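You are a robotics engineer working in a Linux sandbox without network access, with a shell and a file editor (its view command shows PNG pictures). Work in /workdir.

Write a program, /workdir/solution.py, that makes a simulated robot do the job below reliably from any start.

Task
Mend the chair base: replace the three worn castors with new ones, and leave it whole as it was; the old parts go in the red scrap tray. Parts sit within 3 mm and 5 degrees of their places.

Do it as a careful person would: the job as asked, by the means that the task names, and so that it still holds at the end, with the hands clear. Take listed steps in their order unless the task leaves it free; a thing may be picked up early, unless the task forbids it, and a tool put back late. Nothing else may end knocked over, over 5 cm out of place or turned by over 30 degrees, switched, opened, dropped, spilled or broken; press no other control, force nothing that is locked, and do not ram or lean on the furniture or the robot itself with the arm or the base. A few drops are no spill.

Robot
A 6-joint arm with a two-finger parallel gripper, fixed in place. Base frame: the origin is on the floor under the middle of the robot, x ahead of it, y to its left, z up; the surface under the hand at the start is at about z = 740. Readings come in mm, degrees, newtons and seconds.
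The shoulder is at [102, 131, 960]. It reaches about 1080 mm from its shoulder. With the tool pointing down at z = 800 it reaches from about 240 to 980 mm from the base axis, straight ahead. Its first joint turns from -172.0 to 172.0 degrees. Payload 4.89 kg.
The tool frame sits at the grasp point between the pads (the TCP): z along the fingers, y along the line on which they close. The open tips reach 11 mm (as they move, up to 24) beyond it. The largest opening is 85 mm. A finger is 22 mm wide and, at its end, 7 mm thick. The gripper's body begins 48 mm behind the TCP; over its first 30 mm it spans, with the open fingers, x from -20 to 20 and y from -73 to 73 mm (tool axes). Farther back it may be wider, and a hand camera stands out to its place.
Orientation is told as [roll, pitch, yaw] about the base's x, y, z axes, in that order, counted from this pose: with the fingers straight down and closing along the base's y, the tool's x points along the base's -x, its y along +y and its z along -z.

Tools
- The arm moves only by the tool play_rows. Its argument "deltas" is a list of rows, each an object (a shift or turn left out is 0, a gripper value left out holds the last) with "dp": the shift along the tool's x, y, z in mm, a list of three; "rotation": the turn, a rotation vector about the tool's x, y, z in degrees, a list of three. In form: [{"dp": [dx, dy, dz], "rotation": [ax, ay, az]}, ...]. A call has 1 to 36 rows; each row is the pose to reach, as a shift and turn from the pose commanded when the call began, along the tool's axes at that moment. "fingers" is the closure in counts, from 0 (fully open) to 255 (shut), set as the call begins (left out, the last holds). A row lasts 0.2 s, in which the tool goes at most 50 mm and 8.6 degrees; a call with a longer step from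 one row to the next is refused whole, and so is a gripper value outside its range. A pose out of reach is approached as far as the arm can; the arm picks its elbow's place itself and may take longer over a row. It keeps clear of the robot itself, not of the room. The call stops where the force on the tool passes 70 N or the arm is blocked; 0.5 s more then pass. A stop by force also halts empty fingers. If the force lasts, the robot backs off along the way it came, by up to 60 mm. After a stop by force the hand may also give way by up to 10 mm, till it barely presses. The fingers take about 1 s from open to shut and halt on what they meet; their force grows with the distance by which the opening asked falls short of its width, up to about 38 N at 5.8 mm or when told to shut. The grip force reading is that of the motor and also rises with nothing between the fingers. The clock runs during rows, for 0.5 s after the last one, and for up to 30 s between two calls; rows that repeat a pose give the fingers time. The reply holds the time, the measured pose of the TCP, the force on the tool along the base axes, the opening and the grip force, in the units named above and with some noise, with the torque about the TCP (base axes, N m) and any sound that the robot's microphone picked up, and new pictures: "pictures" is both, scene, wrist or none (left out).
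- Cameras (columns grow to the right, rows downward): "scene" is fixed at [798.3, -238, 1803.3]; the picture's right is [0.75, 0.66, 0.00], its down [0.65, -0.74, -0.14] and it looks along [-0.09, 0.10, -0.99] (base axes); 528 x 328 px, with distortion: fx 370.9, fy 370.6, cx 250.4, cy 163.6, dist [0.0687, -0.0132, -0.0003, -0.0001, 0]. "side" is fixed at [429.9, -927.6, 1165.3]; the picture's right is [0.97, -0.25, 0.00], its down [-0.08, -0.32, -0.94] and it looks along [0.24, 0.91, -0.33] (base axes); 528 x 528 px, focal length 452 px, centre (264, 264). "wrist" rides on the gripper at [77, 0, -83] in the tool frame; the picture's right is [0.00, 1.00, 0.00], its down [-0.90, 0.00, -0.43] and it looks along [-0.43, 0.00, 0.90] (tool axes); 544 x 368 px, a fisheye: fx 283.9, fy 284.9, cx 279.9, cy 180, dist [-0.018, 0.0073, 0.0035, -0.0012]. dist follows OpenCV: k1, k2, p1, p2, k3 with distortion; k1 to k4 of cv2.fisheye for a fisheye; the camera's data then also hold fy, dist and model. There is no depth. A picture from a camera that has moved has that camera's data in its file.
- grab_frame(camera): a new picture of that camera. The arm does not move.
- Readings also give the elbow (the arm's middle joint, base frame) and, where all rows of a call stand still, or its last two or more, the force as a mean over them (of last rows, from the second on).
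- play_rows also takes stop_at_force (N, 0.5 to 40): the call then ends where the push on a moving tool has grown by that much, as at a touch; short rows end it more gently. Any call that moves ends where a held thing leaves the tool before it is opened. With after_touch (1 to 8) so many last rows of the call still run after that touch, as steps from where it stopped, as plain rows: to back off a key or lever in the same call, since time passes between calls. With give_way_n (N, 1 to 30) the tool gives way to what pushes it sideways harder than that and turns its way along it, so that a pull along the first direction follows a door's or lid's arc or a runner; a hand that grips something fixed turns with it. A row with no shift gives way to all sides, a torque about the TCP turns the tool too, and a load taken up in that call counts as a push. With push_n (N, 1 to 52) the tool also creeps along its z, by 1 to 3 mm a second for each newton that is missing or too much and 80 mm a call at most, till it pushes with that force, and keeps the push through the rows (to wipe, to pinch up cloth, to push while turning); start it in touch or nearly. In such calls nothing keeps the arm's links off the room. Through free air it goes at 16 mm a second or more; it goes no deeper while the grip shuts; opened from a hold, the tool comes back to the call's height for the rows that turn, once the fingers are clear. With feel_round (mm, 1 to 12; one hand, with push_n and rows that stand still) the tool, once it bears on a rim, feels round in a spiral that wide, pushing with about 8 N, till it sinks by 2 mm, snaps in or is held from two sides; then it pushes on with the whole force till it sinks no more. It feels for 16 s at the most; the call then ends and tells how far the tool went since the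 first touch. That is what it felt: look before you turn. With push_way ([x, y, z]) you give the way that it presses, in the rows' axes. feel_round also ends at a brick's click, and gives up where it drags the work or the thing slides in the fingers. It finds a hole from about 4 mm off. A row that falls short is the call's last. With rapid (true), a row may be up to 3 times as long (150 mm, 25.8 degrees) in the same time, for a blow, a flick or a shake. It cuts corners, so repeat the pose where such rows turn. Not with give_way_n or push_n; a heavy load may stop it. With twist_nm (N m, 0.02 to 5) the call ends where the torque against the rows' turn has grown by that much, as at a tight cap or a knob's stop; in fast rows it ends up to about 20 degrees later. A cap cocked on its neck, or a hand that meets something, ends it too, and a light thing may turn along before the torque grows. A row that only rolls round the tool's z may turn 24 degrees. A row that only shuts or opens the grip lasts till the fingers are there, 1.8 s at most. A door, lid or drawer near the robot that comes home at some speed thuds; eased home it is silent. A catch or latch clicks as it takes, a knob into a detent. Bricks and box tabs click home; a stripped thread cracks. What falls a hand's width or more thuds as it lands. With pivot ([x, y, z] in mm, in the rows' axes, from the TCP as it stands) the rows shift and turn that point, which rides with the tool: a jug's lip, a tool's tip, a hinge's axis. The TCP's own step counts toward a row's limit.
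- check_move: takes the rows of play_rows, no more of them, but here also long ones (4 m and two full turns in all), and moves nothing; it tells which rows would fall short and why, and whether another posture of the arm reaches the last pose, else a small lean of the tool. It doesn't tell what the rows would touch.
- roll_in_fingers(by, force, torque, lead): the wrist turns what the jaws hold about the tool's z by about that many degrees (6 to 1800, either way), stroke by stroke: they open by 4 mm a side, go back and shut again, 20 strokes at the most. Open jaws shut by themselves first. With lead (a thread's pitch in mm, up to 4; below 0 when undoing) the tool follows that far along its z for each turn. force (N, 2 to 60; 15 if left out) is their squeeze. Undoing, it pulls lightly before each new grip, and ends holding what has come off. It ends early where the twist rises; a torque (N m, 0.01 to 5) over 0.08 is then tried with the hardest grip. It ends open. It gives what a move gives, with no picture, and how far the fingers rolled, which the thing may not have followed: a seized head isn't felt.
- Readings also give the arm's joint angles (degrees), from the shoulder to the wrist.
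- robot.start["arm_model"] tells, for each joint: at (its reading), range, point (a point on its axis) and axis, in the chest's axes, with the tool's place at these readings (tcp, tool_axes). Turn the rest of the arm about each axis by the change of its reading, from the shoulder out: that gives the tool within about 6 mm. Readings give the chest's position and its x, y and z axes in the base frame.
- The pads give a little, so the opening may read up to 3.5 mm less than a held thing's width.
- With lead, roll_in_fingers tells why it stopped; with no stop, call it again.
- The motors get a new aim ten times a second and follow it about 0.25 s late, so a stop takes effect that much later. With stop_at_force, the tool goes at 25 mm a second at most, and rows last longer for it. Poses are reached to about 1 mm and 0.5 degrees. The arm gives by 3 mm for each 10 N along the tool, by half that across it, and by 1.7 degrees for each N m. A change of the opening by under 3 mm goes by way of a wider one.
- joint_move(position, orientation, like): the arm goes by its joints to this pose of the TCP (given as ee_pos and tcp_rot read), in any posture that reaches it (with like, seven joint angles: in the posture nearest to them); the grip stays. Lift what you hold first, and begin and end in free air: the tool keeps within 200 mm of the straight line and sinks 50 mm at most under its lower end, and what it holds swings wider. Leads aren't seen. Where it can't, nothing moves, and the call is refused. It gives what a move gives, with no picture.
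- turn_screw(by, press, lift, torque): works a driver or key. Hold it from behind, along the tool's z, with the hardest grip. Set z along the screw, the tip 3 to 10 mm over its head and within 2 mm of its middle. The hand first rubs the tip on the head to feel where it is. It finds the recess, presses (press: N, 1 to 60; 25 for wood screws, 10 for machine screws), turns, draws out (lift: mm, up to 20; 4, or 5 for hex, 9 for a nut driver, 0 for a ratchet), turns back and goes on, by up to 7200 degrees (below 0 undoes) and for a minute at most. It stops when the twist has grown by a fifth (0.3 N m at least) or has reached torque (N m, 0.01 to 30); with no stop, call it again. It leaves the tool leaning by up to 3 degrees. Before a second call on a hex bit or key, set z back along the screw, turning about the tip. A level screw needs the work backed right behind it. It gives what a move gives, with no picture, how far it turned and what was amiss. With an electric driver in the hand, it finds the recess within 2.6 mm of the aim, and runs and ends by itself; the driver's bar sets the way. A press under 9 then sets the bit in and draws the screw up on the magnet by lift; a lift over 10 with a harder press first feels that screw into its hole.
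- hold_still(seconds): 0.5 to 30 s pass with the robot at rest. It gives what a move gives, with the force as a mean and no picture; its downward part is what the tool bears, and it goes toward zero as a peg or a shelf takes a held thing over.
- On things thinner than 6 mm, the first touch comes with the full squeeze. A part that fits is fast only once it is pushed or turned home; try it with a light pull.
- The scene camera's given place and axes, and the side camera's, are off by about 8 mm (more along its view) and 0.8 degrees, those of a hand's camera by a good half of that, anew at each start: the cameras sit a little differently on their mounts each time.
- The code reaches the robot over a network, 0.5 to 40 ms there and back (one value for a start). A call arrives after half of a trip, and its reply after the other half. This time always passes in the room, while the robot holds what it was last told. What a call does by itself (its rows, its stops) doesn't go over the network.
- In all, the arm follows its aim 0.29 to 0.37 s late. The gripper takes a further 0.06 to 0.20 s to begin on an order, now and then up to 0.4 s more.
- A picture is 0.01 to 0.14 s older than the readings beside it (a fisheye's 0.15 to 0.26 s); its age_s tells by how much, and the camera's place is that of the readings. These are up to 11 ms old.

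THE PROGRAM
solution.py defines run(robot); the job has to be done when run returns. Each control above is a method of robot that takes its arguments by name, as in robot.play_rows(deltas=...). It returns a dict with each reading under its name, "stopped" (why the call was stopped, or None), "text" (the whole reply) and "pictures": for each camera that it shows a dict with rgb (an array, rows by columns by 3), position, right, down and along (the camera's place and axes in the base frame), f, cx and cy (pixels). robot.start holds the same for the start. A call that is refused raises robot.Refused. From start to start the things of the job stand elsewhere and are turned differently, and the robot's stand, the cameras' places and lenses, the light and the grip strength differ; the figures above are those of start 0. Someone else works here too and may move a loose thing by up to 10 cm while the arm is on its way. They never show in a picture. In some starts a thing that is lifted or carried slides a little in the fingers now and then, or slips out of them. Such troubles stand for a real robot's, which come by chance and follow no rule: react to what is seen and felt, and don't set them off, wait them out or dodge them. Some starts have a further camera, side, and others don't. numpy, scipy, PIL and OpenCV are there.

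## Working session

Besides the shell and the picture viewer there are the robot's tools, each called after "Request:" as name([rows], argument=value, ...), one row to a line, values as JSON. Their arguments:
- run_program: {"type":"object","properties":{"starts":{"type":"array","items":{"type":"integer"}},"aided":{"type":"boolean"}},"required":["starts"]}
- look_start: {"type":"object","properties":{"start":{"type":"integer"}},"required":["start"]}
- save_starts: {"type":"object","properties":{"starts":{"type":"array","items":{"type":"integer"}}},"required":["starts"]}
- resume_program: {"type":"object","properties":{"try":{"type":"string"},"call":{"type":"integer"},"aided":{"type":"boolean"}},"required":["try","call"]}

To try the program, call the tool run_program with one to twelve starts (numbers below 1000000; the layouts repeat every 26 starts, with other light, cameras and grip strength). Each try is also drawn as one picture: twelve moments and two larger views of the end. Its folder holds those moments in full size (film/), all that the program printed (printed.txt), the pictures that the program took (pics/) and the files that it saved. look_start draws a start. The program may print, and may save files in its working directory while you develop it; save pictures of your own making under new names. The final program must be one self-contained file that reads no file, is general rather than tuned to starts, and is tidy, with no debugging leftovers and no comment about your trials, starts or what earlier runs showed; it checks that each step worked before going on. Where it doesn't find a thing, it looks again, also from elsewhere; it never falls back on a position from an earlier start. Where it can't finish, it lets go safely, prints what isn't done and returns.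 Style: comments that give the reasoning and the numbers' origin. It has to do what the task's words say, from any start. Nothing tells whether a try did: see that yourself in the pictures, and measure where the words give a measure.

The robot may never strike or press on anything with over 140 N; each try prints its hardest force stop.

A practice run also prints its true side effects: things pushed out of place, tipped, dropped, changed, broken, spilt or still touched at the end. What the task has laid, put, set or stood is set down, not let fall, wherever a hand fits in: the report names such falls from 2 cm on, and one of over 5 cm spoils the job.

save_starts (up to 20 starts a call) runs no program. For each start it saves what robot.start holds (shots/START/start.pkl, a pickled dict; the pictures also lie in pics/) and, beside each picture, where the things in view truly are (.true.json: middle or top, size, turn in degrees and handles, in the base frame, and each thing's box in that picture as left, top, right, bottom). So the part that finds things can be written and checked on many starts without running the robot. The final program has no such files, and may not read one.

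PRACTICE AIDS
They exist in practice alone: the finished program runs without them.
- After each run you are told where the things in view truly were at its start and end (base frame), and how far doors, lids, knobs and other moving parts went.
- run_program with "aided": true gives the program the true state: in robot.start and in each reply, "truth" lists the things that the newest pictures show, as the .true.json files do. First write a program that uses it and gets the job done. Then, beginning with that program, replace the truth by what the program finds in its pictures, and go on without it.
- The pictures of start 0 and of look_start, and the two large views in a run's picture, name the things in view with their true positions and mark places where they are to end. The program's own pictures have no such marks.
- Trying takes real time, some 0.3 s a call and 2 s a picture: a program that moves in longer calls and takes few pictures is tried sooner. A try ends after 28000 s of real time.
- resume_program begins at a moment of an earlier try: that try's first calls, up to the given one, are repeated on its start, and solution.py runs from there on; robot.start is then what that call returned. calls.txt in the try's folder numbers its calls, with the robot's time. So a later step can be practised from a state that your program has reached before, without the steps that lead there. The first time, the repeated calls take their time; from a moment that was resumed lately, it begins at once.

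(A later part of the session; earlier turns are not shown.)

```bash
cd /workdir && ls -la . src dev && wc -l src/* && cat dev/build.sh && cat src/s0_head.py src/s1_parts.py
```

```text
.:
total 128
drwxr-xr-x  8 agent agent  4096 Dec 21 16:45 .
drwxr-xr-x 22 root  root   4096 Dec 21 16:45 ..
drwxr-xr-x  2 agent agent  4096 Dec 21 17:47 dev
drwxr-xr-x  2 agent agent  4096 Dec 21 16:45 pics
drwxr-xr-x 29 agent agent  4096 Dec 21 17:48 runs
drwxr-xr-x 28 agent agent  4096 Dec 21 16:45 shots
-rw-r--r--  1 agent agent 92126 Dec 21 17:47 solution.py
drwxr-xr-x  2 agent agent  4096 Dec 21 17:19 src
drwxr-xr-x  3 agent agent  4096 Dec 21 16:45 start0

dev:
total 18244
drwxr-xr-x 2 agent agent    4096 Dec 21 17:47 .
drwxr-xr-x 8 agent agent    4096 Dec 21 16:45 ..
-rw-r--r-- 1 agent agent 4700645 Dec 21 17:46 a.png
-rw-r--r-- 1 agent agent  792249 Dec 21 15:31 b.png
-rw-r--r-- 1 agent agent    1754 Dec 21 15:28 base.py
-rwxr-xr-x 1 agent agent      98 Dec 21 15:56 build.sh
-rw-r--r-- 1 agent agent     176 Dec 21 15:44 cal0.npy
-rw-r--r-- 1 agent agent    1504 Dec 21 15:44 cal0.py
-rw-r--r-- 1 agent agent    4930 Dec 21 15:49 fitgeo.py
-rw-r--r-- 1 agent agent    5649 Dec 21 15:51 fitgeo2.py
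-rw-r--r-- 1 agent agent    1553 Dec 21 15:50 geo.pkl
-rw-r--r-- 1 agent agent    1474 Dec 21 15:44 geo0.py
-rw-r--r-- 1 agent agent    2092 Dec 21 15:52 geo2.pkl
-rw-r--r-- 1 agent agent    8430 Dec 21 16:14 gt.pkl
-rw-r--r-- 1 agent agent    1247 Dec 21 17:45 l0
-rw-r--r-- 1 agent agent    3154 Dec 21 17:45 l1
-rw-r--r-- 1 agent agent    2814 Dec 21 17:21 lib.py
-rw-r--r-- 1 agent agent 3106620 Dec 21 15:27 m_scene0.png
-rw-r--r-- 1 agent agent 3646264 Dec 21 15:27 m_scene1.png
-rw-r--r-- 1 agent agent 3185560 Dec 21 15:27 m_side0.png
-rw-r--r-- 1 agent agent 3062809 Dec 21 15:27 m_wrist0.png
-rw-r--r-- 1 agent agent    1229 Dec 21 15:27 mont.py
-rw-r--r-- 1 agent agent    1250 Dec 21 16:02 o1.py
-rw-r--r-- 1 agent agent    1797 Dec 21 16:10 o2.py
-rw-r--r-- 1 agent agent    1059 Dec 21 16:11 o3.py
-rw-r--r-- 1 agent agent     829 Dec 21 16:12 o4.py
-rw-r--r-- 1 agent agent    2146 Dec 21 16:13 o5.py
-rw-r--r-- 1 agent agent     706 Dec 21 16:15 o6.py
-rw-r--r-- 1 agent agent     839 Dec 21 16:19 o7.py
-rw-r--r-- 1 agent agent    3660 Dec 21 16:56 p1.py
-rw-r--r-- 1 agent agent    1124 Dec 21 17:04 p2.py
-rw-r--r-- 1 agent agent     569 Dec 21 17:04 p3.py
-rw-r--r-- 1 agent agent     923 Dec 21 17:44 q1.py
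-rw-r--r-- 1 agent agent    1349 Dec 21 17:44 q2.py
-rw-r--r-- 1 agent agent     995 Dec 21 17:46 q3.py
-rw-r--r-- 1 agent agent     379 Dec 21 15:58 rec.py
-rw-r--r-- 1 agent agent     609 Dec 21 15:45 rect.py
-rw-r--r-- 1 agent agent     513 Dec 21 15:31 sheet.py
-rw-r--r-- 1 agent agent    1519 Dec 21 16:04 t_collect.py
-rw-r--r-- 1 agent agent    1448 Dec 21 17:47 t_drop.py
-rw-r--r-- 1 agent agent     900 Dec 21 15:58 t_survey.py
-rw-r--r-- 1 agent agent    1329 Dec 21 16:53 top.py
-rw-r--r-- 1 agent agent    1069 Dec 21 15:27 tt.py
-rw-r--r-- 1 agent agent    4608 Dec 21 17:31 wrap.py

src:
total 108
drwxr-xr-x 2 agent agent  4096 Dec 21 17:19 .
drwxr-xr-x 8 agent agent  4096 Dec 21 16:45 ..
-rw-r--r-- 1 agent agent  4652 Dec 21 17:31 s0_head.py
-rw-r--r-- 1 agent agent  6349 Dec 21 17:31 s1_parts.py
-rw-r--r-- 1 agent agent 11179 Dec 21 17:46 s2_view.py
-rw-r--r-- 1 agent agent 12880 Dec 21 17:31 s3_arm.py
-rw-r--r-- 1 agent agent 13514 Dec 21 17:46 s4_find.py
-rw-r--r-- 1 agent agent 16338 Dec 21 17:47 s5_scene.py
-rw-r--r-- 1 agent agent 14971 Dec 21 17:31 s6_plan.py
-rw-r--r-- 1 agent agent  6187 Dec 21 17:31 s7_job.py
  141 src/s0_head.py
  128 src/s1_parts.py
  227 src/s2_view.py
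  231 src/s3_arm.py
  279 src/s4_find.py
  305 src/s5_scene.py
  254 src/s6_plan.py
  141 src/s7_job.py
 1706 total
#!/bin/bash
# build.sh [extra dev file appended]
cd /workdir; cat src/s[0-9]*.py $1 > solution.py
import collections
import functools
import itertools

import cv2
import numpy as np
from scipy.spatial import ConvexHull
from scipy.spatial.distance import cdist
from scipy.spatial.transform import Rotation

X, Y, Z = np.eye(3)


# ---------------------------------------------------------------- poses
# A pose is a 4 x 4 matrix; lengths are mm and angles degrees throughout.

def unit(v):
    v = np.asarray(v, float)
    return v / (np.linalg.norm(v, axis=-1, keepdims=True) + 1e-12)


def turn(vector):
    """The rotation matrix of a rotation vector."""
    return Rotation.from_rotvec(np.radians(vector)).as_matrix()


def turn_of(matrix):
    """The rotation vector of a rotation matrix."""
    return np.degrees(Rotation.from_matrix(matrix).as_rotvec())


def pose(place=(0, 0, 0), axes=np.eye(3)):
    T = np.eye(4)
    T[:3, :3], T[:3, 3] = axes, place
    return T


def inverse(T):
    return pose(-T[:3, :3].T @ T[:3, 3], T[:3, :3].T)


def apply(T, points):
    return np.asarray(points, float) @ T[:3, :3].T + T[:3, 3]


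def shifted(T, by):
    return pose(T[:3, 3] + by, T[:3, :3])


def nudged(T, step):
    """T after a shift step[:3] and a turn step[3:] about its own origin, both in the outer axes."""
    return pose(T[:3, 3] + step[:3], turn(step[3:]) @ T[:3, :3])


def apart(A, B):
    """Distance and angle between two poses."""
    return np.linalg.norm(A[:3, 3] - B[:3, 3]), np.linalg.norm(turn_of(A[:3, :3].T @ B[:3, :3]))


def between(A, B, share):
    return pose(A[:3, 3] + share * (B[:3, 3] - A[:3, 3]), A[:3, :3] @ turn(share * turn_of(A[:3, :3].T @ B[:3, :3])))


def heading(angle):
    return np.array([np.cos(np.radians(angle)), np.sin(np.radians(angle)), 0.0])


def bearing(v):
    return np.degrees(np.arctan2(v[1], v[0]))


def wrapped(angle):
    return (angle + 180.0) % 360.0 - 180.0


# ---------------------------------------------------------------- solids

class Solid:
    """A convex body: corners for outlines, faces for sight lines and clearance.

    tone tells how its outline shows: DARK (black plastic) gets brighter outwards, WARM (red or
    wood) gets bluer outwards, PALE may go either way; None only hides things or is in the way.
    """
    DARK, PALE, WARM = 1, 2, 3

    def __init__(self, corners, tone=None, faces=None):
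        self.corners, self.tone = np.asarray(corners, float), tone
        if faces is None:
            faces = ConvexHull(self.corners).equations
            faces = faces[np.unique(faces.round(3) + 0.0, axis=0, return_index=True)[1]]
        self.faces = faces
        self.low, self.high = self.corners.min(0), self.corners.max(0)
        self.middle = (self.low + self.high) / 2
        self.radius = np.linalg.norm(self.corners - self.middle, axis=1).max()

    def at(self, T):
        normals = self.faces[:, :3] @ T[:3, :3].T
        return Solid(apply(T, self.corners), self.tone,
                     np.column_stack([normals, self.faces[:, 3] - normals @ T[:3, 3]]))

    def distance(self, points):
        """Never more than the true distance; below zero inside."""
        return (points @ self.faces[:, :3].T + self.faces[:, 3]).max(-1)

    def entry(self, eye, rays):
        """How far each unit ray from eye runs before it enters; inf where it passes by."""
        out = np.full(len(rays), np.inf)
        to = self.middle - eye
        along = rays @ to
        near = np.flatnonzero((to @ to - along ** 2 < self.radius ** 2) & (along > -self.radius))
        if len(near):
            slope = rays[near] @ self.faces[:, :3].T
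            slope[slope == 0] = 1e-12
            t = -(self.faces[:, :3] @ eye + self.faces[:, 3]) / slope
            enter = np.where(slope < 0, t, -np.inf).max(1)
            leave = np.where(slope > 0, t, np.inf).min(1)
            out[near] = np.where((enter < leave) & (leave > 0), enter, np.inf)
        return out


def placed(solids, T):
    return [s.at(T) for s in solids]


def first_hit(solids, eye, rays):
    out = np.full(len(rays), np.inf)
    for s in solids:
        out = np.minimum(out, s.entry(eye, rays))
    return out


def box(xs, ys, zs):
    return np.array(list(itertools.product(xs, ys, zs)), float)


def lathe(profile, axis=2, about=(0, 0, 0), sides=28, arc=None):
    """Corners of a body of revolution; profile lists (radius, place along the axis)."""
    angles = np.radians(np.linspace(*arc, sides) if arc else np.arange(sides) * 360.0 / sides)
    first, second = [np.eye(3)[k] for k in range(3) if k != axis]
    ring = np.outer(np.cos(angles), first) + np.outer(np.sin(angles), second)
    return np.concatenate([r * ring + h * np.eye(3)[axis] for r, h in profile]) + about


# ---------------------------------------------------------------- the parts
# Dimensions come from fitting these shapes to calibrated close-up pictures.

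TABLE = 740.0           # the task's rough height of the surface; the survey measures it
STEM_X = 18.0           # a castor's frame: origin mid-axle, y along the axle, stem towards -z
STEM_TIP = np.array([STEM_X, 0, -58.0])
CASTOR_WIDTH = 46.0     # across the wheels' faces
STEM_DEPTH = 21.5       # how far the stem goes into its socket
LEG_LENGTH = 240.0      # hub to socket
SOCKET_TOP = 102.5      # over the table
SEATED = 139.5          # a seated castor's axle over the table
TRAY = np.array([139.0, 64.0, 50.0])     # half length, half width, height
TRAY_FLOOR = 4.0
RACK = np.array([128.0, 45.0, 28.0])
# A castor with a level axle rests at these tilts from stem-down, with its axle this high.
RESTS = {42.3: 34.5, 71.0: 29.4, 117.0: 25.3, 146.0: 25.0}


def castor_shape(tone, hub):
    wheel = [(24.8, 7.9), (24.8, 20.2), (23.3, 21.5), (16.0, 23.2)]
    web = np.concatenate([lathe([(4.8, -22), (4.8, 6)], about=(23.7, 0, 0), sides=8),
                          lathe([(hub, -4.5), (hub, 4.5)], axis=1, sides=12)])
    return [Solid(lathe(wheel, axis=1, sides=24), tone),
            Solid(lathe([(r, -y) for r, y in wheel], axis=1, sides=24), tone),
            Solid(lathe([(29.4, -22.8), (29.4, 22.8)], axis=1, sides=13, arc=(184.7, 355.3)), tone),
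            Solid(web, tone),
            Solid(lathe([(9.6, -35), (9.6, -22)], about=(STEM_X, 0, 0), sides=14), tone),
            Solid(lathe([(5.4, -35), (5.4, -56), (3.9, -58)], about=(STEM_X, 0, 0), sides=12), Solid.PALE)]


# A worn castor is grey, and tangled thread fills the gap between its wheels.
NEW_SHAPE, WORN_SHAPE = castor_shape(Solid.DARK, 5), castor_shape(Solid.PALE, 23)
# A castor as an obstacle: wheels with hood, neck, stem.
CASTOR_BULK = [Solid(np.concatenate([lathe([(25.5, -23), (25.5, 23)], axis=1, sides=14),
                                     lathe([(30, -23), (30, 23)], axis=1, sides=8, arc=(184, 356))])),
               Solid(lathe([(10, -36), (10, -12)], about=(STEM_X, 0, 0), sides=8)),
               Solid(lathe([(6, -36), (6, -58)], about=(STEM_X, 0, 0), sides=6))]


def base_shape():
    leg = np.concatenate([box([30], [-21.7, 21.7], [31.3, 73.8]), box([230], [-12.4, 12.4], [76.6, 94.0])])
    boss = lathe([(15.8, 71.6), (15.8, SOCKET_TOP - 0.3)], about=(LEG_LENGTH, 0, 0), sides=18)
    star = [Solid(c, Solid.DARK).at(pose(axes=turn(72 * k * Z))) for k in range(5) for c in (leg, boss)]
    return star + [Solid(lathe([(39, 0), (39, 92), (30, 102)], sides=12)),
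                   Solid(lathe([(62, 0), (62, 13)], sides=16))]


def block(half_length, half_width, height, tone=None):
    return Solid(box([-half_length, half_length], [-half_width, half_width], [0, height]), tone)


BASE_SHAPE = base_shape()
RACK_SHAPE = [block(*RACK, Solid.WARM)]
TRAY_SHAPE = [Solid(np.concatenate([lathe([(8, 0), (10, TRAY[2])], sides=8, about=corner) for corner in
                                    box([10 - TRAY[0], TRAY[0] - 10], [10 - TRAY[1], TRAY[1] - 10], [0])]),
                    Solid.WARM)]
TRAY_BULK = ([block(TRAY[0], TRAY[1], TRAY_FLOOR)]
             + [block(2.5, TRAY[1], TRAY[2]).at(pose(s * (TRAY[0] - 1) * X)) for s in (1, -1)]
             + [block(TRAY[0], 2.5, TRAY[2]).at(pose(s * (TRAY[1] - 1) * Y)) for s in (1, -1)])
# The robot's own dark plate, mast and foot, from the point where its first two axes meet.
STAND = [Solid(box([-190, 125], [-235, 140], [-230, -160])),
         Solid(lathe([(40, -160), (40, 900)], about=(-135, -172, 0), sides=10)),
         Solid(lathe([(85, -160), (85, 70)], sides=12))]


# ---------------------------------------------------------------- the hand

OPEN = 85.0


@functools.lru_cache(maxsize=None)
def finger_shapes(width):
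    """The two fingers at an opening, in the tool frame. Each rides on a 57.5 mm parallelogram."""
    half = width / 2
    swing = np.arcsin((half - 5.7) / 57.5)
    joint = np.array([half + 7.5, 57.5 * np.cos(swing) - 77.5])
    crank = 0.575 - swing
    elbow = np.array([30.6 + 31.7 * np.cos(crank), -83.5 + 31.7 * np.sin(crank)])
    knuckle = joint + (18, -6.5)

    def link(ends, half_x, radius):
        return np.concatenate([lathe([(radius, -half_x), (radius, half_x)], axis=0, sides=8, about=(0, *e))
                               for e in ends])

    one = [box([-11, 11], [half, half + 7.5], [joint[1] + 7, joint[1] + 44.5]),
           box([-8, 8], [half + 4, half + 13], [joint[1], joint[1] + 38]),
           link([joint, (13.2, -77.5)], 19.5, 6.2),
           link([joint, knuckle, elbow, (30.6, -83.5)], 14.5, 6.5)]
    return [Solid(c * (1, side, 1)) for side in (1, -1) for c in one]


PALM = [Solid(np.concatenate([box([-19, 19], [-20, 20], [-63]), box([-19, 19], [-43, 43], [-80, -100])])),
        Solid(box([-57, -36], [-15, 15], [-120, -76]))]
CAMERA_CUBE = Solid(box([-14, 14], [-14, 14], [-14, 14])).at(pose((83, 0, -95.5), turn(-25.5 * Y)))


def skin(solids, gap):
    """Points over the solids' surfaces, about gap apart, corners first."""
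    out = []
    for s in solids:
        triangles = s.corners[ConvexHull(s.corners).simplices]
        shares = np.array([(a, b, 12 - a - b) for a in range(13) for b in range(13 - a)]) / 12
        points = np.concatenate([s.corners, (shares @ triangles).reshape(-1, 3)])
        while len(points):
            out.append(points[0])
            points = points[np.linalg.norm(points - points[0], axis=1) > gap]
    return np.array(out)


def balls(points, radius):
    return np.column_stack([points, np.full(len(points), float(radius))])


@functools.lru_cache(maxsize=None)
def hand_balls(width):
    """The hand as balls (x, y, z, radius) in the tool frame: fine at the tips, coarse further back."""
    fingers = finger_shapes(width)
    body = [(0, 0, z) for z in range(-120, -290, -20)]
    return np.concatenate([balls(skin(fingers[0::4] + fingers[1::4], 7), 0),
                           balls(skin(fingers[2::4] + fingers[3::4], 11), 1.5),
                           balls(skin(PALM + [CAMERA_CUBE], 13), 2),
                           balls(body, 41), balls([(45, 0, -116), (60, 0, -108)], 10),
                           balls(lathe([(26, -98)], sides=8), 14)])


CASTOR_SKIN = skin(NEW_SHAPE[:3] + NEW_SHAPE[4:], 7)
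```

```bash
cd /workdir && cat src/s2_view.py src/s3_arm.py
```

```text
# ---------------------------------------------------------------- pictures

class View:
    """A picture with its camera. mount is the hand camera's correction, shared by all its views."""

    def __init__(self, picture, mount=None, hand=()):
        self.rgb = cv2.GaussianBlur(np.asarray(picture['rgb'], np.float32), (0, 0), 0.7)
        self.lens = picture
        u, _, v = np.linalg.svd(np.column_stack([picture[k] for k in ('right', 'down', 'along')]))
        self.told = pose(picture['position'], u @ v)
        self.mount = [np.eye(4)] if mount is None else mount
        self.hand = list(hand)
        # The brightest channel keeps the tray and the wood apart from black, the blue one from grey.
        self.bright = self.rgb.max(2)
        self.channels = np.dstack([self.bright, self.rgb[..., 2]])
        self.level = float(np.percentile(self.bright, 75))
        self.white = self.level * np.array([1, 0.95, 0.84])     # the table's colour, until it is measured

    @property
    def pose(self):
        return self.told @ self.mount[0]

    @property
    def eye(self):
        return self.pose[:3, 3]

    def pixels(self, points, camera=None):
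        T = self.pose if camera is None else camera
        q = (np.asarray(points, float) - T[:3, 3]) @ T[:3, :3]
        k = self.lens.get('dist', np.zeros(5))
        if self.lens.get('model') == 'fisheye':
            r = np.hypot(q[..., 0], q[..., 1]) + 1e-9
            t = np.minimum(np.arctan2(r, q[..., 2]), 1.4)
            t = t * (1 + t ** 2 * (k[0] + t ** 2 * (k[1] + t ** 2 * (k[2] + t ** 2 * k[3]))))
            x, y = t * q[..., 0] / r, t * q[..., 1] / r
        else:
            depth = np.maximum(q[..., 2], 1.0)
            x, y = np.clip(q[..., 0] / depth, -1.5, 1.5), np.clip(q[..., 1] / depth, -1.5, 1.5)
            r2 = x * x + y * y
            s = 1 + r2 * (k[0] + r2 * (k[1] + r2 * k[4]))
            x, y = (x * s + 2 * k[2] * x * y + k[3] * (r2 + 2 * x * x),
                    y * s + 2 * k[3] * x * y + k[2] * (r2 + 2 * y * y))
        return np.stack([self.lens['f'] * x + self.lens['cx'],
                         self.lens.get('fy', self.lens['f']) * y + self.lens['cy']], -1)

    def inside(self, uv, border=3):
        h, w = self.bright.shape
        ok = (uv[..., 0] > border) & (uv[..., 0] < w - 1 - border)
        ok &= (uv[..., 1] > border) & (uv[..., 1] < h - 1 - border)
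        if self.lens.get('model') == 'fisheye':
            # The corners lie outside the lens's image circle, and the palm fills the lowest rows.
            ok &= uv[..., 1] < h - 12
            ok &= np.hypot(uv[..., 0] - self.lens['cx'], uv[..., 1] - self.lens['cy']) < self.lens['f']
        return ok

    def sample(self, image, uv):
        shape = uv.shape[:-1]
        flat = uv.reshape(-1, 2).astype(np.float32)
        n = len(flat)
        flat = np.concatenate([flat, np.zeros((512 - n % 512, 2), np.float32)]).reshape(-1, 512, 2)
        out = cv2.remap(image, flat, None, cv2.INTER_LINEAR, borderMode=cv2.BORDER_REPLICATE)
        return out.reshape((-1,) + image.shape[2:])[:n].reshape(shape + image.shape[2:])

    def sees(self, points, solids=()):
        """Which points lie in the picture with neither the hand nor one of the solids before them."""
        flat = points.reshape(-1, 3)
        ok = self.inside(self.pixels(flat))
        to = flat[ok] - self.eye
        ok[ok] = first_hit(self.hand + list(solids), self.eye, unit(to)) > np.linalg.norm(to, axis=1)
        return ok.reshape(points.shape[:-1])


def outline(view, solids, others, spacing=3.0):
    """Points on the solids' outlines that ought to show as edges, with outward normals and tones.

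    A point is left out where something hides it, or where black lies before black.
    """
    eye = view.eye
    points, outwards, owners = [], [], []
    for n, solid in enumerate(solids):
        ahead = unit(solid.middle - eye)
        to = solid.corners - eye
        depth = to @ ahead
        if solid.tone is None or depth.min() < 10:
            continue
        first = unit(np.cross(ahead, X if abs(ahead[0]) < 0.8 else Y))
        flat = to @ np.column_stack([first, np.cross(ahead, first)]) / depth[:, None] * view.lens['f']
        ring = cv2.convexHull(flat.astype(np.float32), returnPoints=False).ravel()
        after = np.roll(ring, -1)
        length = np.linalg.norm(flat[after] - flat[ring], axis=1)
        ends = np.cumsum(length)
        marks = np.arange(spacing / 2, ends[-1], spacing)
        side = np.searchsorted(ends, marks)
        share = 1 - (ends[side] - marks) / length[side]
        a, b = solid.corners[ring[side]], solid.corners[after[side]]
        p = a + (b - a) * share[:, None]
        out = unit(np.cross(b - a, p - eye))
        points.append(p)
        outwards.append(out * np.sign(out @ (eye - solid.corners.mean(0)))[:, None])
        owners.append(np.full(len(p), n))
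    if not points:
        return np.zeros((0, 3)), np.zeros((0, 2)), np.zeros(0, int)
    p, out, owner = np.concatenate(points), np.concatenate(outwards), np.concatenate(owners)
    keep = view.inside(view.pixels(p))
    p, out, owner = p[keep], out[keep], owner[keep]
    far = np.linalg.norm(p - eye, axis=1)
    tone = np.array([s.tone or 0 for s in solids])[owner]
    # The sight line is tested 1.5 pixels outside the outline, where the edge's bright side is read.
    rays = unit(p + out * (1.5 * far / view.lens['f'])[:, None] - eye)
    keep = np.ones(len(p), bool)
    for solid in list(solids) + list(others) + view.hand:
        hit = solid.entry(eye, rays)
        keep &= hit > far + 2
        if solid.tone != Solid.PALE:
            keep &= ~(np.isfinite(hit) & (tone != Solid.PALE) & ((tone == Solid.WARM) | (solid.tone != Solid.WARM)))
    p, out, tone, far = p[keep], out[keep], tone[keep], far[keep]
    along = view.pixels(p + np.cross(out, unit(p - eye))) - view.pixels(p)
    normal = unit(along[:, ::-1] * (1, -1))
    normal *= np.sign(((view.pixels(p + out) - view.pixels(p)) * normal).sum(1))[:, None]
    return p, normal, tone


def edges(view, points, normals, tones, reach):
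    """For each outline point: how many pixels outwards the picture's edge lies, and how clear it is."""
    steps = np.arange(-reach - 1, reach + 1.01, 0.5)
    uv = view.pixels(points)[:, None] + steps[:, None] * normals[:, None]
    line = view.sample(view.channels, uv)
    line = np.where((tones == Solid.DARK)[:, None], line[..., 0], line[..., 1])
    slope = (line[:, 2:] - line[:, :-2]) / view.level
    slope = np.where((tones == Solid.PALE)[:, None], abs(slope), slope)
    steps = steps[1:-1]
    peak = (slope[:, 1:-1] >= slope[:, :-2]) & (slope[:, 1:-1] > slope[:, 2:]) & (slope[:, 1:-1] > 0.012)
    merit = np.where(peak, np.sqrt(abs(slope[:, 1:-1])) * np.exp(-0.7 * (steps[1:-1] / reach) ** 2), 0)
    best, rows = merit.argmax(1) + 1, np.arange(len(points))
    a, b, c = slope[rows, best - 1], slope[rows, best], slope[rows, best + 1]
    offset = steps[best] + 0.25 * np.clip((a - c) / np.minimum(a - 2 * b + c, -1e-6), -1, 1)
    # A rise of a tenth of the table's brightness within a pixel is a fully clear edge.
    return offset, np.where(merit.max(1) > 0, np.clip(b / 0.1, 0, 1), 0.0)


class Body:
    """A thing with a pose, a shape to look for and a bulk to keep clear of."""

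    def __init__(self, T, shape, bulk=None):
        self.pose, self.shape, self.bulk = T, shape, shape if bulk is None else bulk

    @property
    def place(self):
        return self.pose[:3, 3]

    @property
    def worn(self):
        return self.shape is WORN_SHAPE

    def solids(self):
        return placed(self.shape, self.pose)

    def obstacles(self):
        return placed(self.bulk, self.pose)


# How far a fit may move a body, as standard deviations of shift (x, y, z) and turn (x, y, z).
FREE = np.array([20, 20, 20, 30, 30, 30.0])
UPRIGHT = np.array([20, 20, 20, 0.01, 0.01, 30])
ON_TABLE = np.array([20, 20, 0.01, 0.01, 0.01, 30])
IN_HAND = np.array([5, 0.3, 5, 0.3, 8, 0.3])       # tool axes: it can only slide along the pads
MOUNT_PLAY = np.array([5, 5, 5, 0.5, 0.5, 0.5])      # the task's figure for the hand camera


def fit(bodies, views, others, reaches, play=FREE, calibrate=False, axes=np.eye(3)):
    """Moves the bodies until their outlines lie on the pictures' edges, searching ever closer by.

    play counts along the given axes. With calibrate, the hand camera's mount is fitted as well.
    """
    count = 6 * (len(bodies) + 1)
    prior = 1 / np.concatenate([np.tile(play, len(bodies)), MOUNT_PLAY * (1 if calibrate else 1e-4)]) ** 2
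    moved = np.zeros(count)
    for reach in reaches:
        solids = [b.solids() for b in bodies]
        rows, offsets, weights = [], [], []
        for n, body in enumerate(bodies):
            around = list(others) + [s for m, group in enumerate(solids) if m != n for s in group]
            for view in views:
                p, normal, tone = outline(view, solids[n], around)
                if len(p) == 0:
                    continue
                offset, clear = edges(view, p, normal, tone, reach)
                uv, camera = view.pixels(p), view.pose
                gain = np.column_stack([((view.pixels(p + 0.1 * e) - uv) * normal).sum(1) * 10 for e in (X, Y, Z)])
                row = np.zeros((len(p), count))
                row[:, 6 * n:6 * n + 3] = gain @ axes
                row[:, 6 * n + 3:6 * n + 6] = np.radians(np.cross(p - body.place, gain)) @ axes
                row[:, -6:-3] = -gain @ camera[:3, :3]
                row[:, -3:] = -np.radians(np.cross(p - camera[:3, 3], gain)) @ camera[:3, :3]
                rows.append(row)
                offsets.append(offset)
                weights.append(clear)
        if not rows:
            return
        J, offset, clear = np.concatenate(rows), np.concatenate(offsets), np.concatenate(weights)
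        step = np.zeros(count)
        for scale in (1.0, 0.5, 0.3, 0.25, 0.25):
            # Cauchy weights shed the edges of other things; a wide search counts as a rough one.
            w = clear / (1 + ((offset - J @ step) / (scale * reach)) ** 2) * (2 / reach) ** 2
            step = np.linalg.solve(J.T @ (J * w[:, None]) + np.diag(prior), J.T @ (w * offset) - prior * moved)
        moved += step
        for n, body in enumerate(bodies):
            body.pose = nudged(body.pose, (step[6 * n:6 * n + 6].reshape(2, 3) @ axes.T).ravel())
        if calibrate:
            views[0].mount[0] = views[0].mount[0] @ pose(step[-6:-3], turn(step[-3:]))


def support(body, views, others, within=1.2):
    """The share of a body's visible outline that the pictures bear out, and the points counted."""
    good = total = 0
    solids = body.solids()
    for view in views:
        p, normal, tone = outline(view, solids, others)
        if len(p):
            offset, clear = edges(view, p, normal, tone, within + 1)
            # Grey on a grey table never makes a strong edge, so less is asked of it.
            clear = np.minimum(clear * np.where(tone == Solid.PALE, 3, 1.5), 1)
            good += (clear * np.exp(-0.5 * (offset / within) ** 2)).sum()
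            total += len(p)
    return good / max(total, 1), total


# ---------------------------------------------------------------- the arm

class Trouble(Exception):
    """A step did not work; the caller looks again and tries anew."""


class Kinematics:
    """Closed-form joint angles of the elbow-up, wrist-down posture in which the arm starts."""

    def __init__(self, start):
        model = start['arm_model']
        p = np.array(model['point'], float) + start['chest position']
        tcp = np.array(model['tcp'], float) + start['chest position']
        side, along = np.array(model['axis'][1], float), np.array(model['tool_axes'][2], float)
        self.base = np.array([p[0, 0], p[0, 1], p[1, 2]])
        self.tool = (tcp - p[5]) @ along
        wrist = tcp - self.tool * along
        self.upper, self.fore, self.hand = (np.linalg.norm(np.cross(v, side))
                                            for v in (p[3] - p[1], p[4] - p[3], wrist - p[4]))
        self.shoulder_side, self.fore_side, self.wrist_side = ((v - self.base) @ side for v in (p[1], p[4], wrist))
        self.limits = np.delete(np.array(model['range'], float), 2, 0)
        # A nearly straight elbow and a nearly aligned wrist are singular, so both are kept away.
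        self.limits[2, 0], self.limits[4] = 14, (14, 166)
        # Nothing is seen of the room behind, so the elbow stays within 370 mm of the first axis there.
        self.limits[1, 0] = -41

    def frame(self, places, along):
        """For tool places and directions: wrist centre, arm plane (out, side) and the wrist's link."""
        wrist = places - self.tool * along
        to = wrist - self.base
        radius = np.maximum(np.hypot(to[..., 0], to[..., 1]), self.wrist_side + 1e-6)
        first = np.arctan2(to[..., 1], to[..., 0]) - np.arcsin(self.wrist_side / radius)
        out = np.stack([np.cos(first), np.sin(first), 0 * first], -1)
        side = np.cross(Z, out)
        return wrist, out, side, unit(np.cross(along, side))

    def solve(self, poses):
        """Joint angles, the degrees left to the nearest limit, and the links as balls."""
        x, along = poses[:, :3, 0], poses[:, :3, 2]
        wrist, out, side, link = self.frame(poses[:, :3, 3], along)
        end = wrist - self.hand * link
        r, h = ((end - self.base) * out).sum(1), end[:, 2] - self.base[2]
        bend = np.arccos(np.clip((r * r + h * h - self.upper ** 2 - self.fore ** 2)
                                 / (2 * self.upper * self.fore), -1, 1))
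        lift = np.arctan2(r, h) - np.arctan2(self.fore * np.sin(bend), self.upper + self.fore * np.cos(bend))
        q = np.degrees(np.column_stack([
            np.arctan2(out[:, 1], out[:, 0]), lift, bend, lift + bend + np.arctan2(link[:, 2], (link * out).sum(1)),
            np.arccos(np.clip((along * side).sum(1), -1, 1)),
            np.arctan2((np.cross(-link, x) * along).sum(1), -(link * x).sum(1))]))
        spare = np.minimum(q - self.limits[:, 0], self.limits[:, 1] - q).min(1)
        elbow = self.base + self.upper * (np.sin(lift)[:, None] * out + np.cos(lift)[:, None] * Z)
        inner = end + (self.fore_side - self.wrist_side) * side
        links = [(wrist - 45 * link, 52), (end + 25 * link, 58), (end - 25 * link, 58), ((end + inner) / 2, 55),
                 (inner - 25 * side, 62)] + [(inner + s * (elbow + self.fore_side * side - inner), 58)
                                             for s in (0, 0.15, 0.3, 0.5, 0.7, 0.85, 1)]
        # The hand and wrist must stay off the robot's own column and upper arm.
        shoulder = self.base + self.shoulder_side * side
        for point in (wrist, end, inner, poses[:, :3, 3] - 110 * along):
            for a, b in ((shoulder, elbow + self.shoulder_side * side), (self.base - 400 * Z, self.base + 20 * Z)):
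                share = np.clip(((point - a) * (b - a)).sum(-1) / ((b - a) ** 2).sum(-1), 0, 1)
                gap = np.linalg.norm(point - a - share[:, None] * (b - a), axis=1)
                spare = np.where(gap < 165, -1, spare)
        return q, spare, np.stack([balls(*ball) for ball in links], 1)

    def leg(self, A, B, gap=12.0):
        """Poses from A (left out) to B. The last joint turns evenly, so it never crosses its limit."""
        roll = self.solve(np.array([A, B]))[0][:, 5]
        distance, angle = apart(A, B)
        count = int(np.ceil(max(distance / gap, angle / 4, abs(roll[1] - roll[0]) / 4, 1)))
        share = np.arange(1, count + 1)[:, None] / count
        poses = np.tile(np.eye(4), (count, 1, 1))
        poses[:, :3, 3] = A[:3, 3] + share * (B[:3, 3] - A[:3, 3])
        if angle < 12 and abs(roll[1] - roll[0]) < 180:
            poses[:, :3, :3] = A[:3, :3] @ turn(share * turn_of(A[:3, :3].T @ B[:3, :3]))
            return poses
        along = unit(A[:3, 2] + share * (B[:3, 2] - A[:3, 2]))
        link = self.frame(poses[:, :3, 3], along)[3]
        roll = np.radians(roll[0] + share * (roll[1] - roll[0]))
        x = -np.cos(roll) * link - np.sin(roll) * np.cross(along, link)
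        poses[:, :3, :3] = np.stack([x, np.cross(along, x), along], -1)
        return poses

    def path(self, stations, gap=12.0):
        return np.concatenate([stations[:1]] + [self.leg(a, b, gap) for a, b in zip(stations, stations[1:])])


FAR = 30.0      # clearances are not told apart beyond this


def clearance(world_balls, solids, table=-np.inf):
    """For each set of balls (sets by balls by 4): the least gap to the solids and the table."""
    sets, each = world_balls.shape[:2]
    flat = world_balls.reshape(-1, 4)
    gaps = np.minimum(flat[:, 2] - flat[:, 3] - table, FAR)
    least, most = (flat[:, :3] - flat[:, 3:]).min(0) - FAR, (flat[:, :3] + flat[:, 3:]).max(0) + FAR
    solids = [s for s in solids if (s.high > least).all() and (s.low < most).all()]
    low = np.flatnonzero(flat[:, 2] - flat[:, 3] < max([s.high[2] for s in solids], default=-np.inf) + FAR)
    x, y, reach = flat[low, 0], flat[low, 1], flat[low, 3] + FAR
    for s in solids:
        near = low[(x + reach > s.low[0]) & (x - reach < s.high[0]) & (y + reach > s.low[1]) & (y - reach < s.high[1])]
        near = near[flat[near, 2] - flat[near, 3] < s.high[2] + FAR]
        gaps[near] = np.minimum(gaps[near], s.distance(flat[near, :3]) - flat[near, 3])
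    return gaps.reshape(sets, each).min(1)


def carried(poses, local_balls):
    """Balls given in a moving frame, at each of its poses."""
    out = np.empty((len(poses), len(local_balls), 4))
    out[..., :3] = local_balls[:, :3] @ poses[:, :3, :3].transpose(0, 2, 1) + poses[:, None, :3, 3]
    out[..., 3] = local_balls[:, 3]
    return out


class Arm:
    """Moves the robot. Rows count from the commanded pose, so that pose is kept track of here."""
    DOWN = np.diag([-1.0, 1.0, -1.0])

    def __init__(self, robot):
        self.robot = robot
        self.kinematics = Kinematics(robot.start)
        self.mount = [np.eye(4)]
        self.sounds = []
        self.held = None        # the pose, in the tool frame, of the castor between the fingers
        self.held_width = 0.0
        self.read(robot.start)
        self.aim = self.pose
        self.camera = inverse(self.pose) @ View(robot.start['pictures']['wrist']).told

    def read(self, reply):
        self.pose = pose(reply['ee_pos'],
                         Rotation.from_euler('xyz', reply['tcp_rot'], degrees=True).as_matrix() @ self.DOWN)
        self.force = np.array(reply.get('mean force', reply['ft_force']), float)
        self.width = float(reply['grip_width'])
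        self.squeeze = float(reply['grasp_force'])
        self.stopped = reply['stopped']
        self.sounds += [word for line in reply['text'].splitlines() if line.startswith('heard')
                        for word in ('snap', 'pop', 'thud') if word in line]

    def play(self, poses, **options):
        """One call through the poses; tells whether it ran to its end."""
        back = inverse(self.aim)
        rows = [{'dp': (back @ T)[:3, 3].tolist(), 'rotation': turn_of((back @ T)[:3, :3]).tolist()} for T in poses]
        try:
            self.read(self.robot.play_rows(deltas=rows, **options))
        except self.robot.Refused as refusal:
            raise Trouble(f'a move was refused: {refusal}') from None
        self.aim = self.stopped_on([self.aim] + list(poses)) if self.stopped else poses[-1]
        if self.held is not None and self.width < self.held_width - 8:
            self.held = None
            raise Trouble('a castor slipped out of the fingers')
        return not self.stopped

    def stopped_on(self, poses):
        """A stop leaves the commanded pose on the rows' line, as far along as the tool got."""
        here = self.pose[:3, 3]
        places = np.array([T[:3, 3] for T in poses])
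        steps = np.diff(places, axis=0)
        shares = np.clip(((here - places[:-1]) * steps).sum(1) / ((steps ** 2).sum(1) + 1e-9), 0, 1)
        line = [between(a, b, share) for a, b, share in zip(poses, poses[1:], shares)]
        return min(line, key=lambda T: np.dot(apart(T, self.pose), (1, 0.5)))

    def follow(self, stations, speed=180.0, guard=None):
        """Goes through the stations at up to speed mm/s; with guard, it stops at that many newtons."""
        path = self.kinematics.path([self.aim] + list(stations), gap=min(speed * 0.05, 4.0))
        # A row lasts 0.2 s and may turn 8.6 degrees; a degree is paced like 4.5 mm at full speed.
        steps = np.array([apart(a, b) for a, b in zip(path, path[1:])])
        time = np.concatenate([[0], np.cumsum(np.maximum(steps[:, 0] / (0.2 * speed), steps[:, 1] / 7.5) + 1e-9)])
        ramp = min(1.0, time[-1] / 4)
        marks = np.linspace(ramp, time[-1] - ramp, int(np.ceil(time[-1] - 2 * ramp)) + 1)
        rows = []
        for mark in [ramp / 3, *marks, time[-1] - ramp / 3]:
            k = min(np.searchsorted(time, mark), len(path) - 1)
            rows.append(between(path[k - 1], path[k], (mark - time[k - 1]) / (time[k] - time[k - 1])))
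        rows += [path[-1]] * 2
        options = {} if guard is None else {'stop_at_force': guard}
        return all(self.play(rows[k:k + 36], **options) for k in range(0, len(rows), 36))

    def go(self, stations, **options):
        """As follow, for a move that should meet nothing."""
        if not self.follow(stations, **options):
            raise Trouble(f'a move was cut short: {self.stopped}')
        distance, angle = apart(self.pose, self.aim)
        if distance > 2.5 or angle > 1:
            # The arm misses by 1 mm and 0.5 degrees at most, so track of the commanded pose was lost.
            self.aim = self.pose if angle > 0.6 else pose(self.pose[:3, 3], self.aim[:3, :3])
            if distance > 15 or not self.follow(stations[-1:], speed=25, guard=10):
                raise Trouble(f'a move ended {distance:.0f} mm short')

    def settle(self, T):
        """Takes out the millimetre by which the arm misses a pose."""
        for _ in range(2):
            distance, angle = apart(self.pose, T)
            if distance < 0.4 and angle < 0.3:
                return
            self.go([T @ inverse(self.pose) @ self.aim], speed=40)

    def feel_in(self, newtons):
        """Presses straight down and feels round, 5 mm wide, for a hole to sink into."""
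        self.play([self.aim] * 5, push_n=newtons, feel_round=5, push_way=(-self.aim[2, :3]).tolist())
        # The commanded pose crept along, and lies beyond the tool by the arm's give of 0.25 mm a newton.
        self.aim = pose(self.pose[:3, 3] - 0.25 * self.force, self.aim[:3, :3])

    def fingers(self, width):
        """Opens to a width, or shuts with the full force for 0. A count is a third of a millimetre."""
        counts = 255 if width == 0 else int(np.clip(round((OPEN - width) * 3), 0, 255))
        self.play([self.aim] * 5, fingers=counts)

    def view(self, camera='wrist', of_held=False):
        picture = self.robot.grab_frame(camera=camera)['pictures'][camera]
        if camera != 'wrist':
            return View(picture)
        hand = finger_shapes(round(self.width)) + PALM
        if self.held is not None and not of_held:
            hand += placed(CASTOR_BULK, self.held)
        return View(picture, self.mount, placed(hand, self.pose))

    def room(self, poses, width, solids, table, held=None):
        """The least gap of hand, arm and held castor at each pose; below zero where out of reach."""
        poses = np.asarray(poses)
        _, spare, links = self.kinematics.solve(poses)
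        gaps = np.where(spare > 3, clearance(links, solids, table), -FAR)
        local = hand_balls(round(width))
        if held is not None:
            local = np.concatenate([local, balls(apply(held, CASTOR_SKIN), 0)])
        todo = np.flatnonzero(gaps > 0)
        for k in range(0, len(todo), 400):
            some = todo[k:k + 400]
            gaps[some] = np.minimum(gaps[some], clearance(carried(poses[some], local), solids, table))
        return gaps
```

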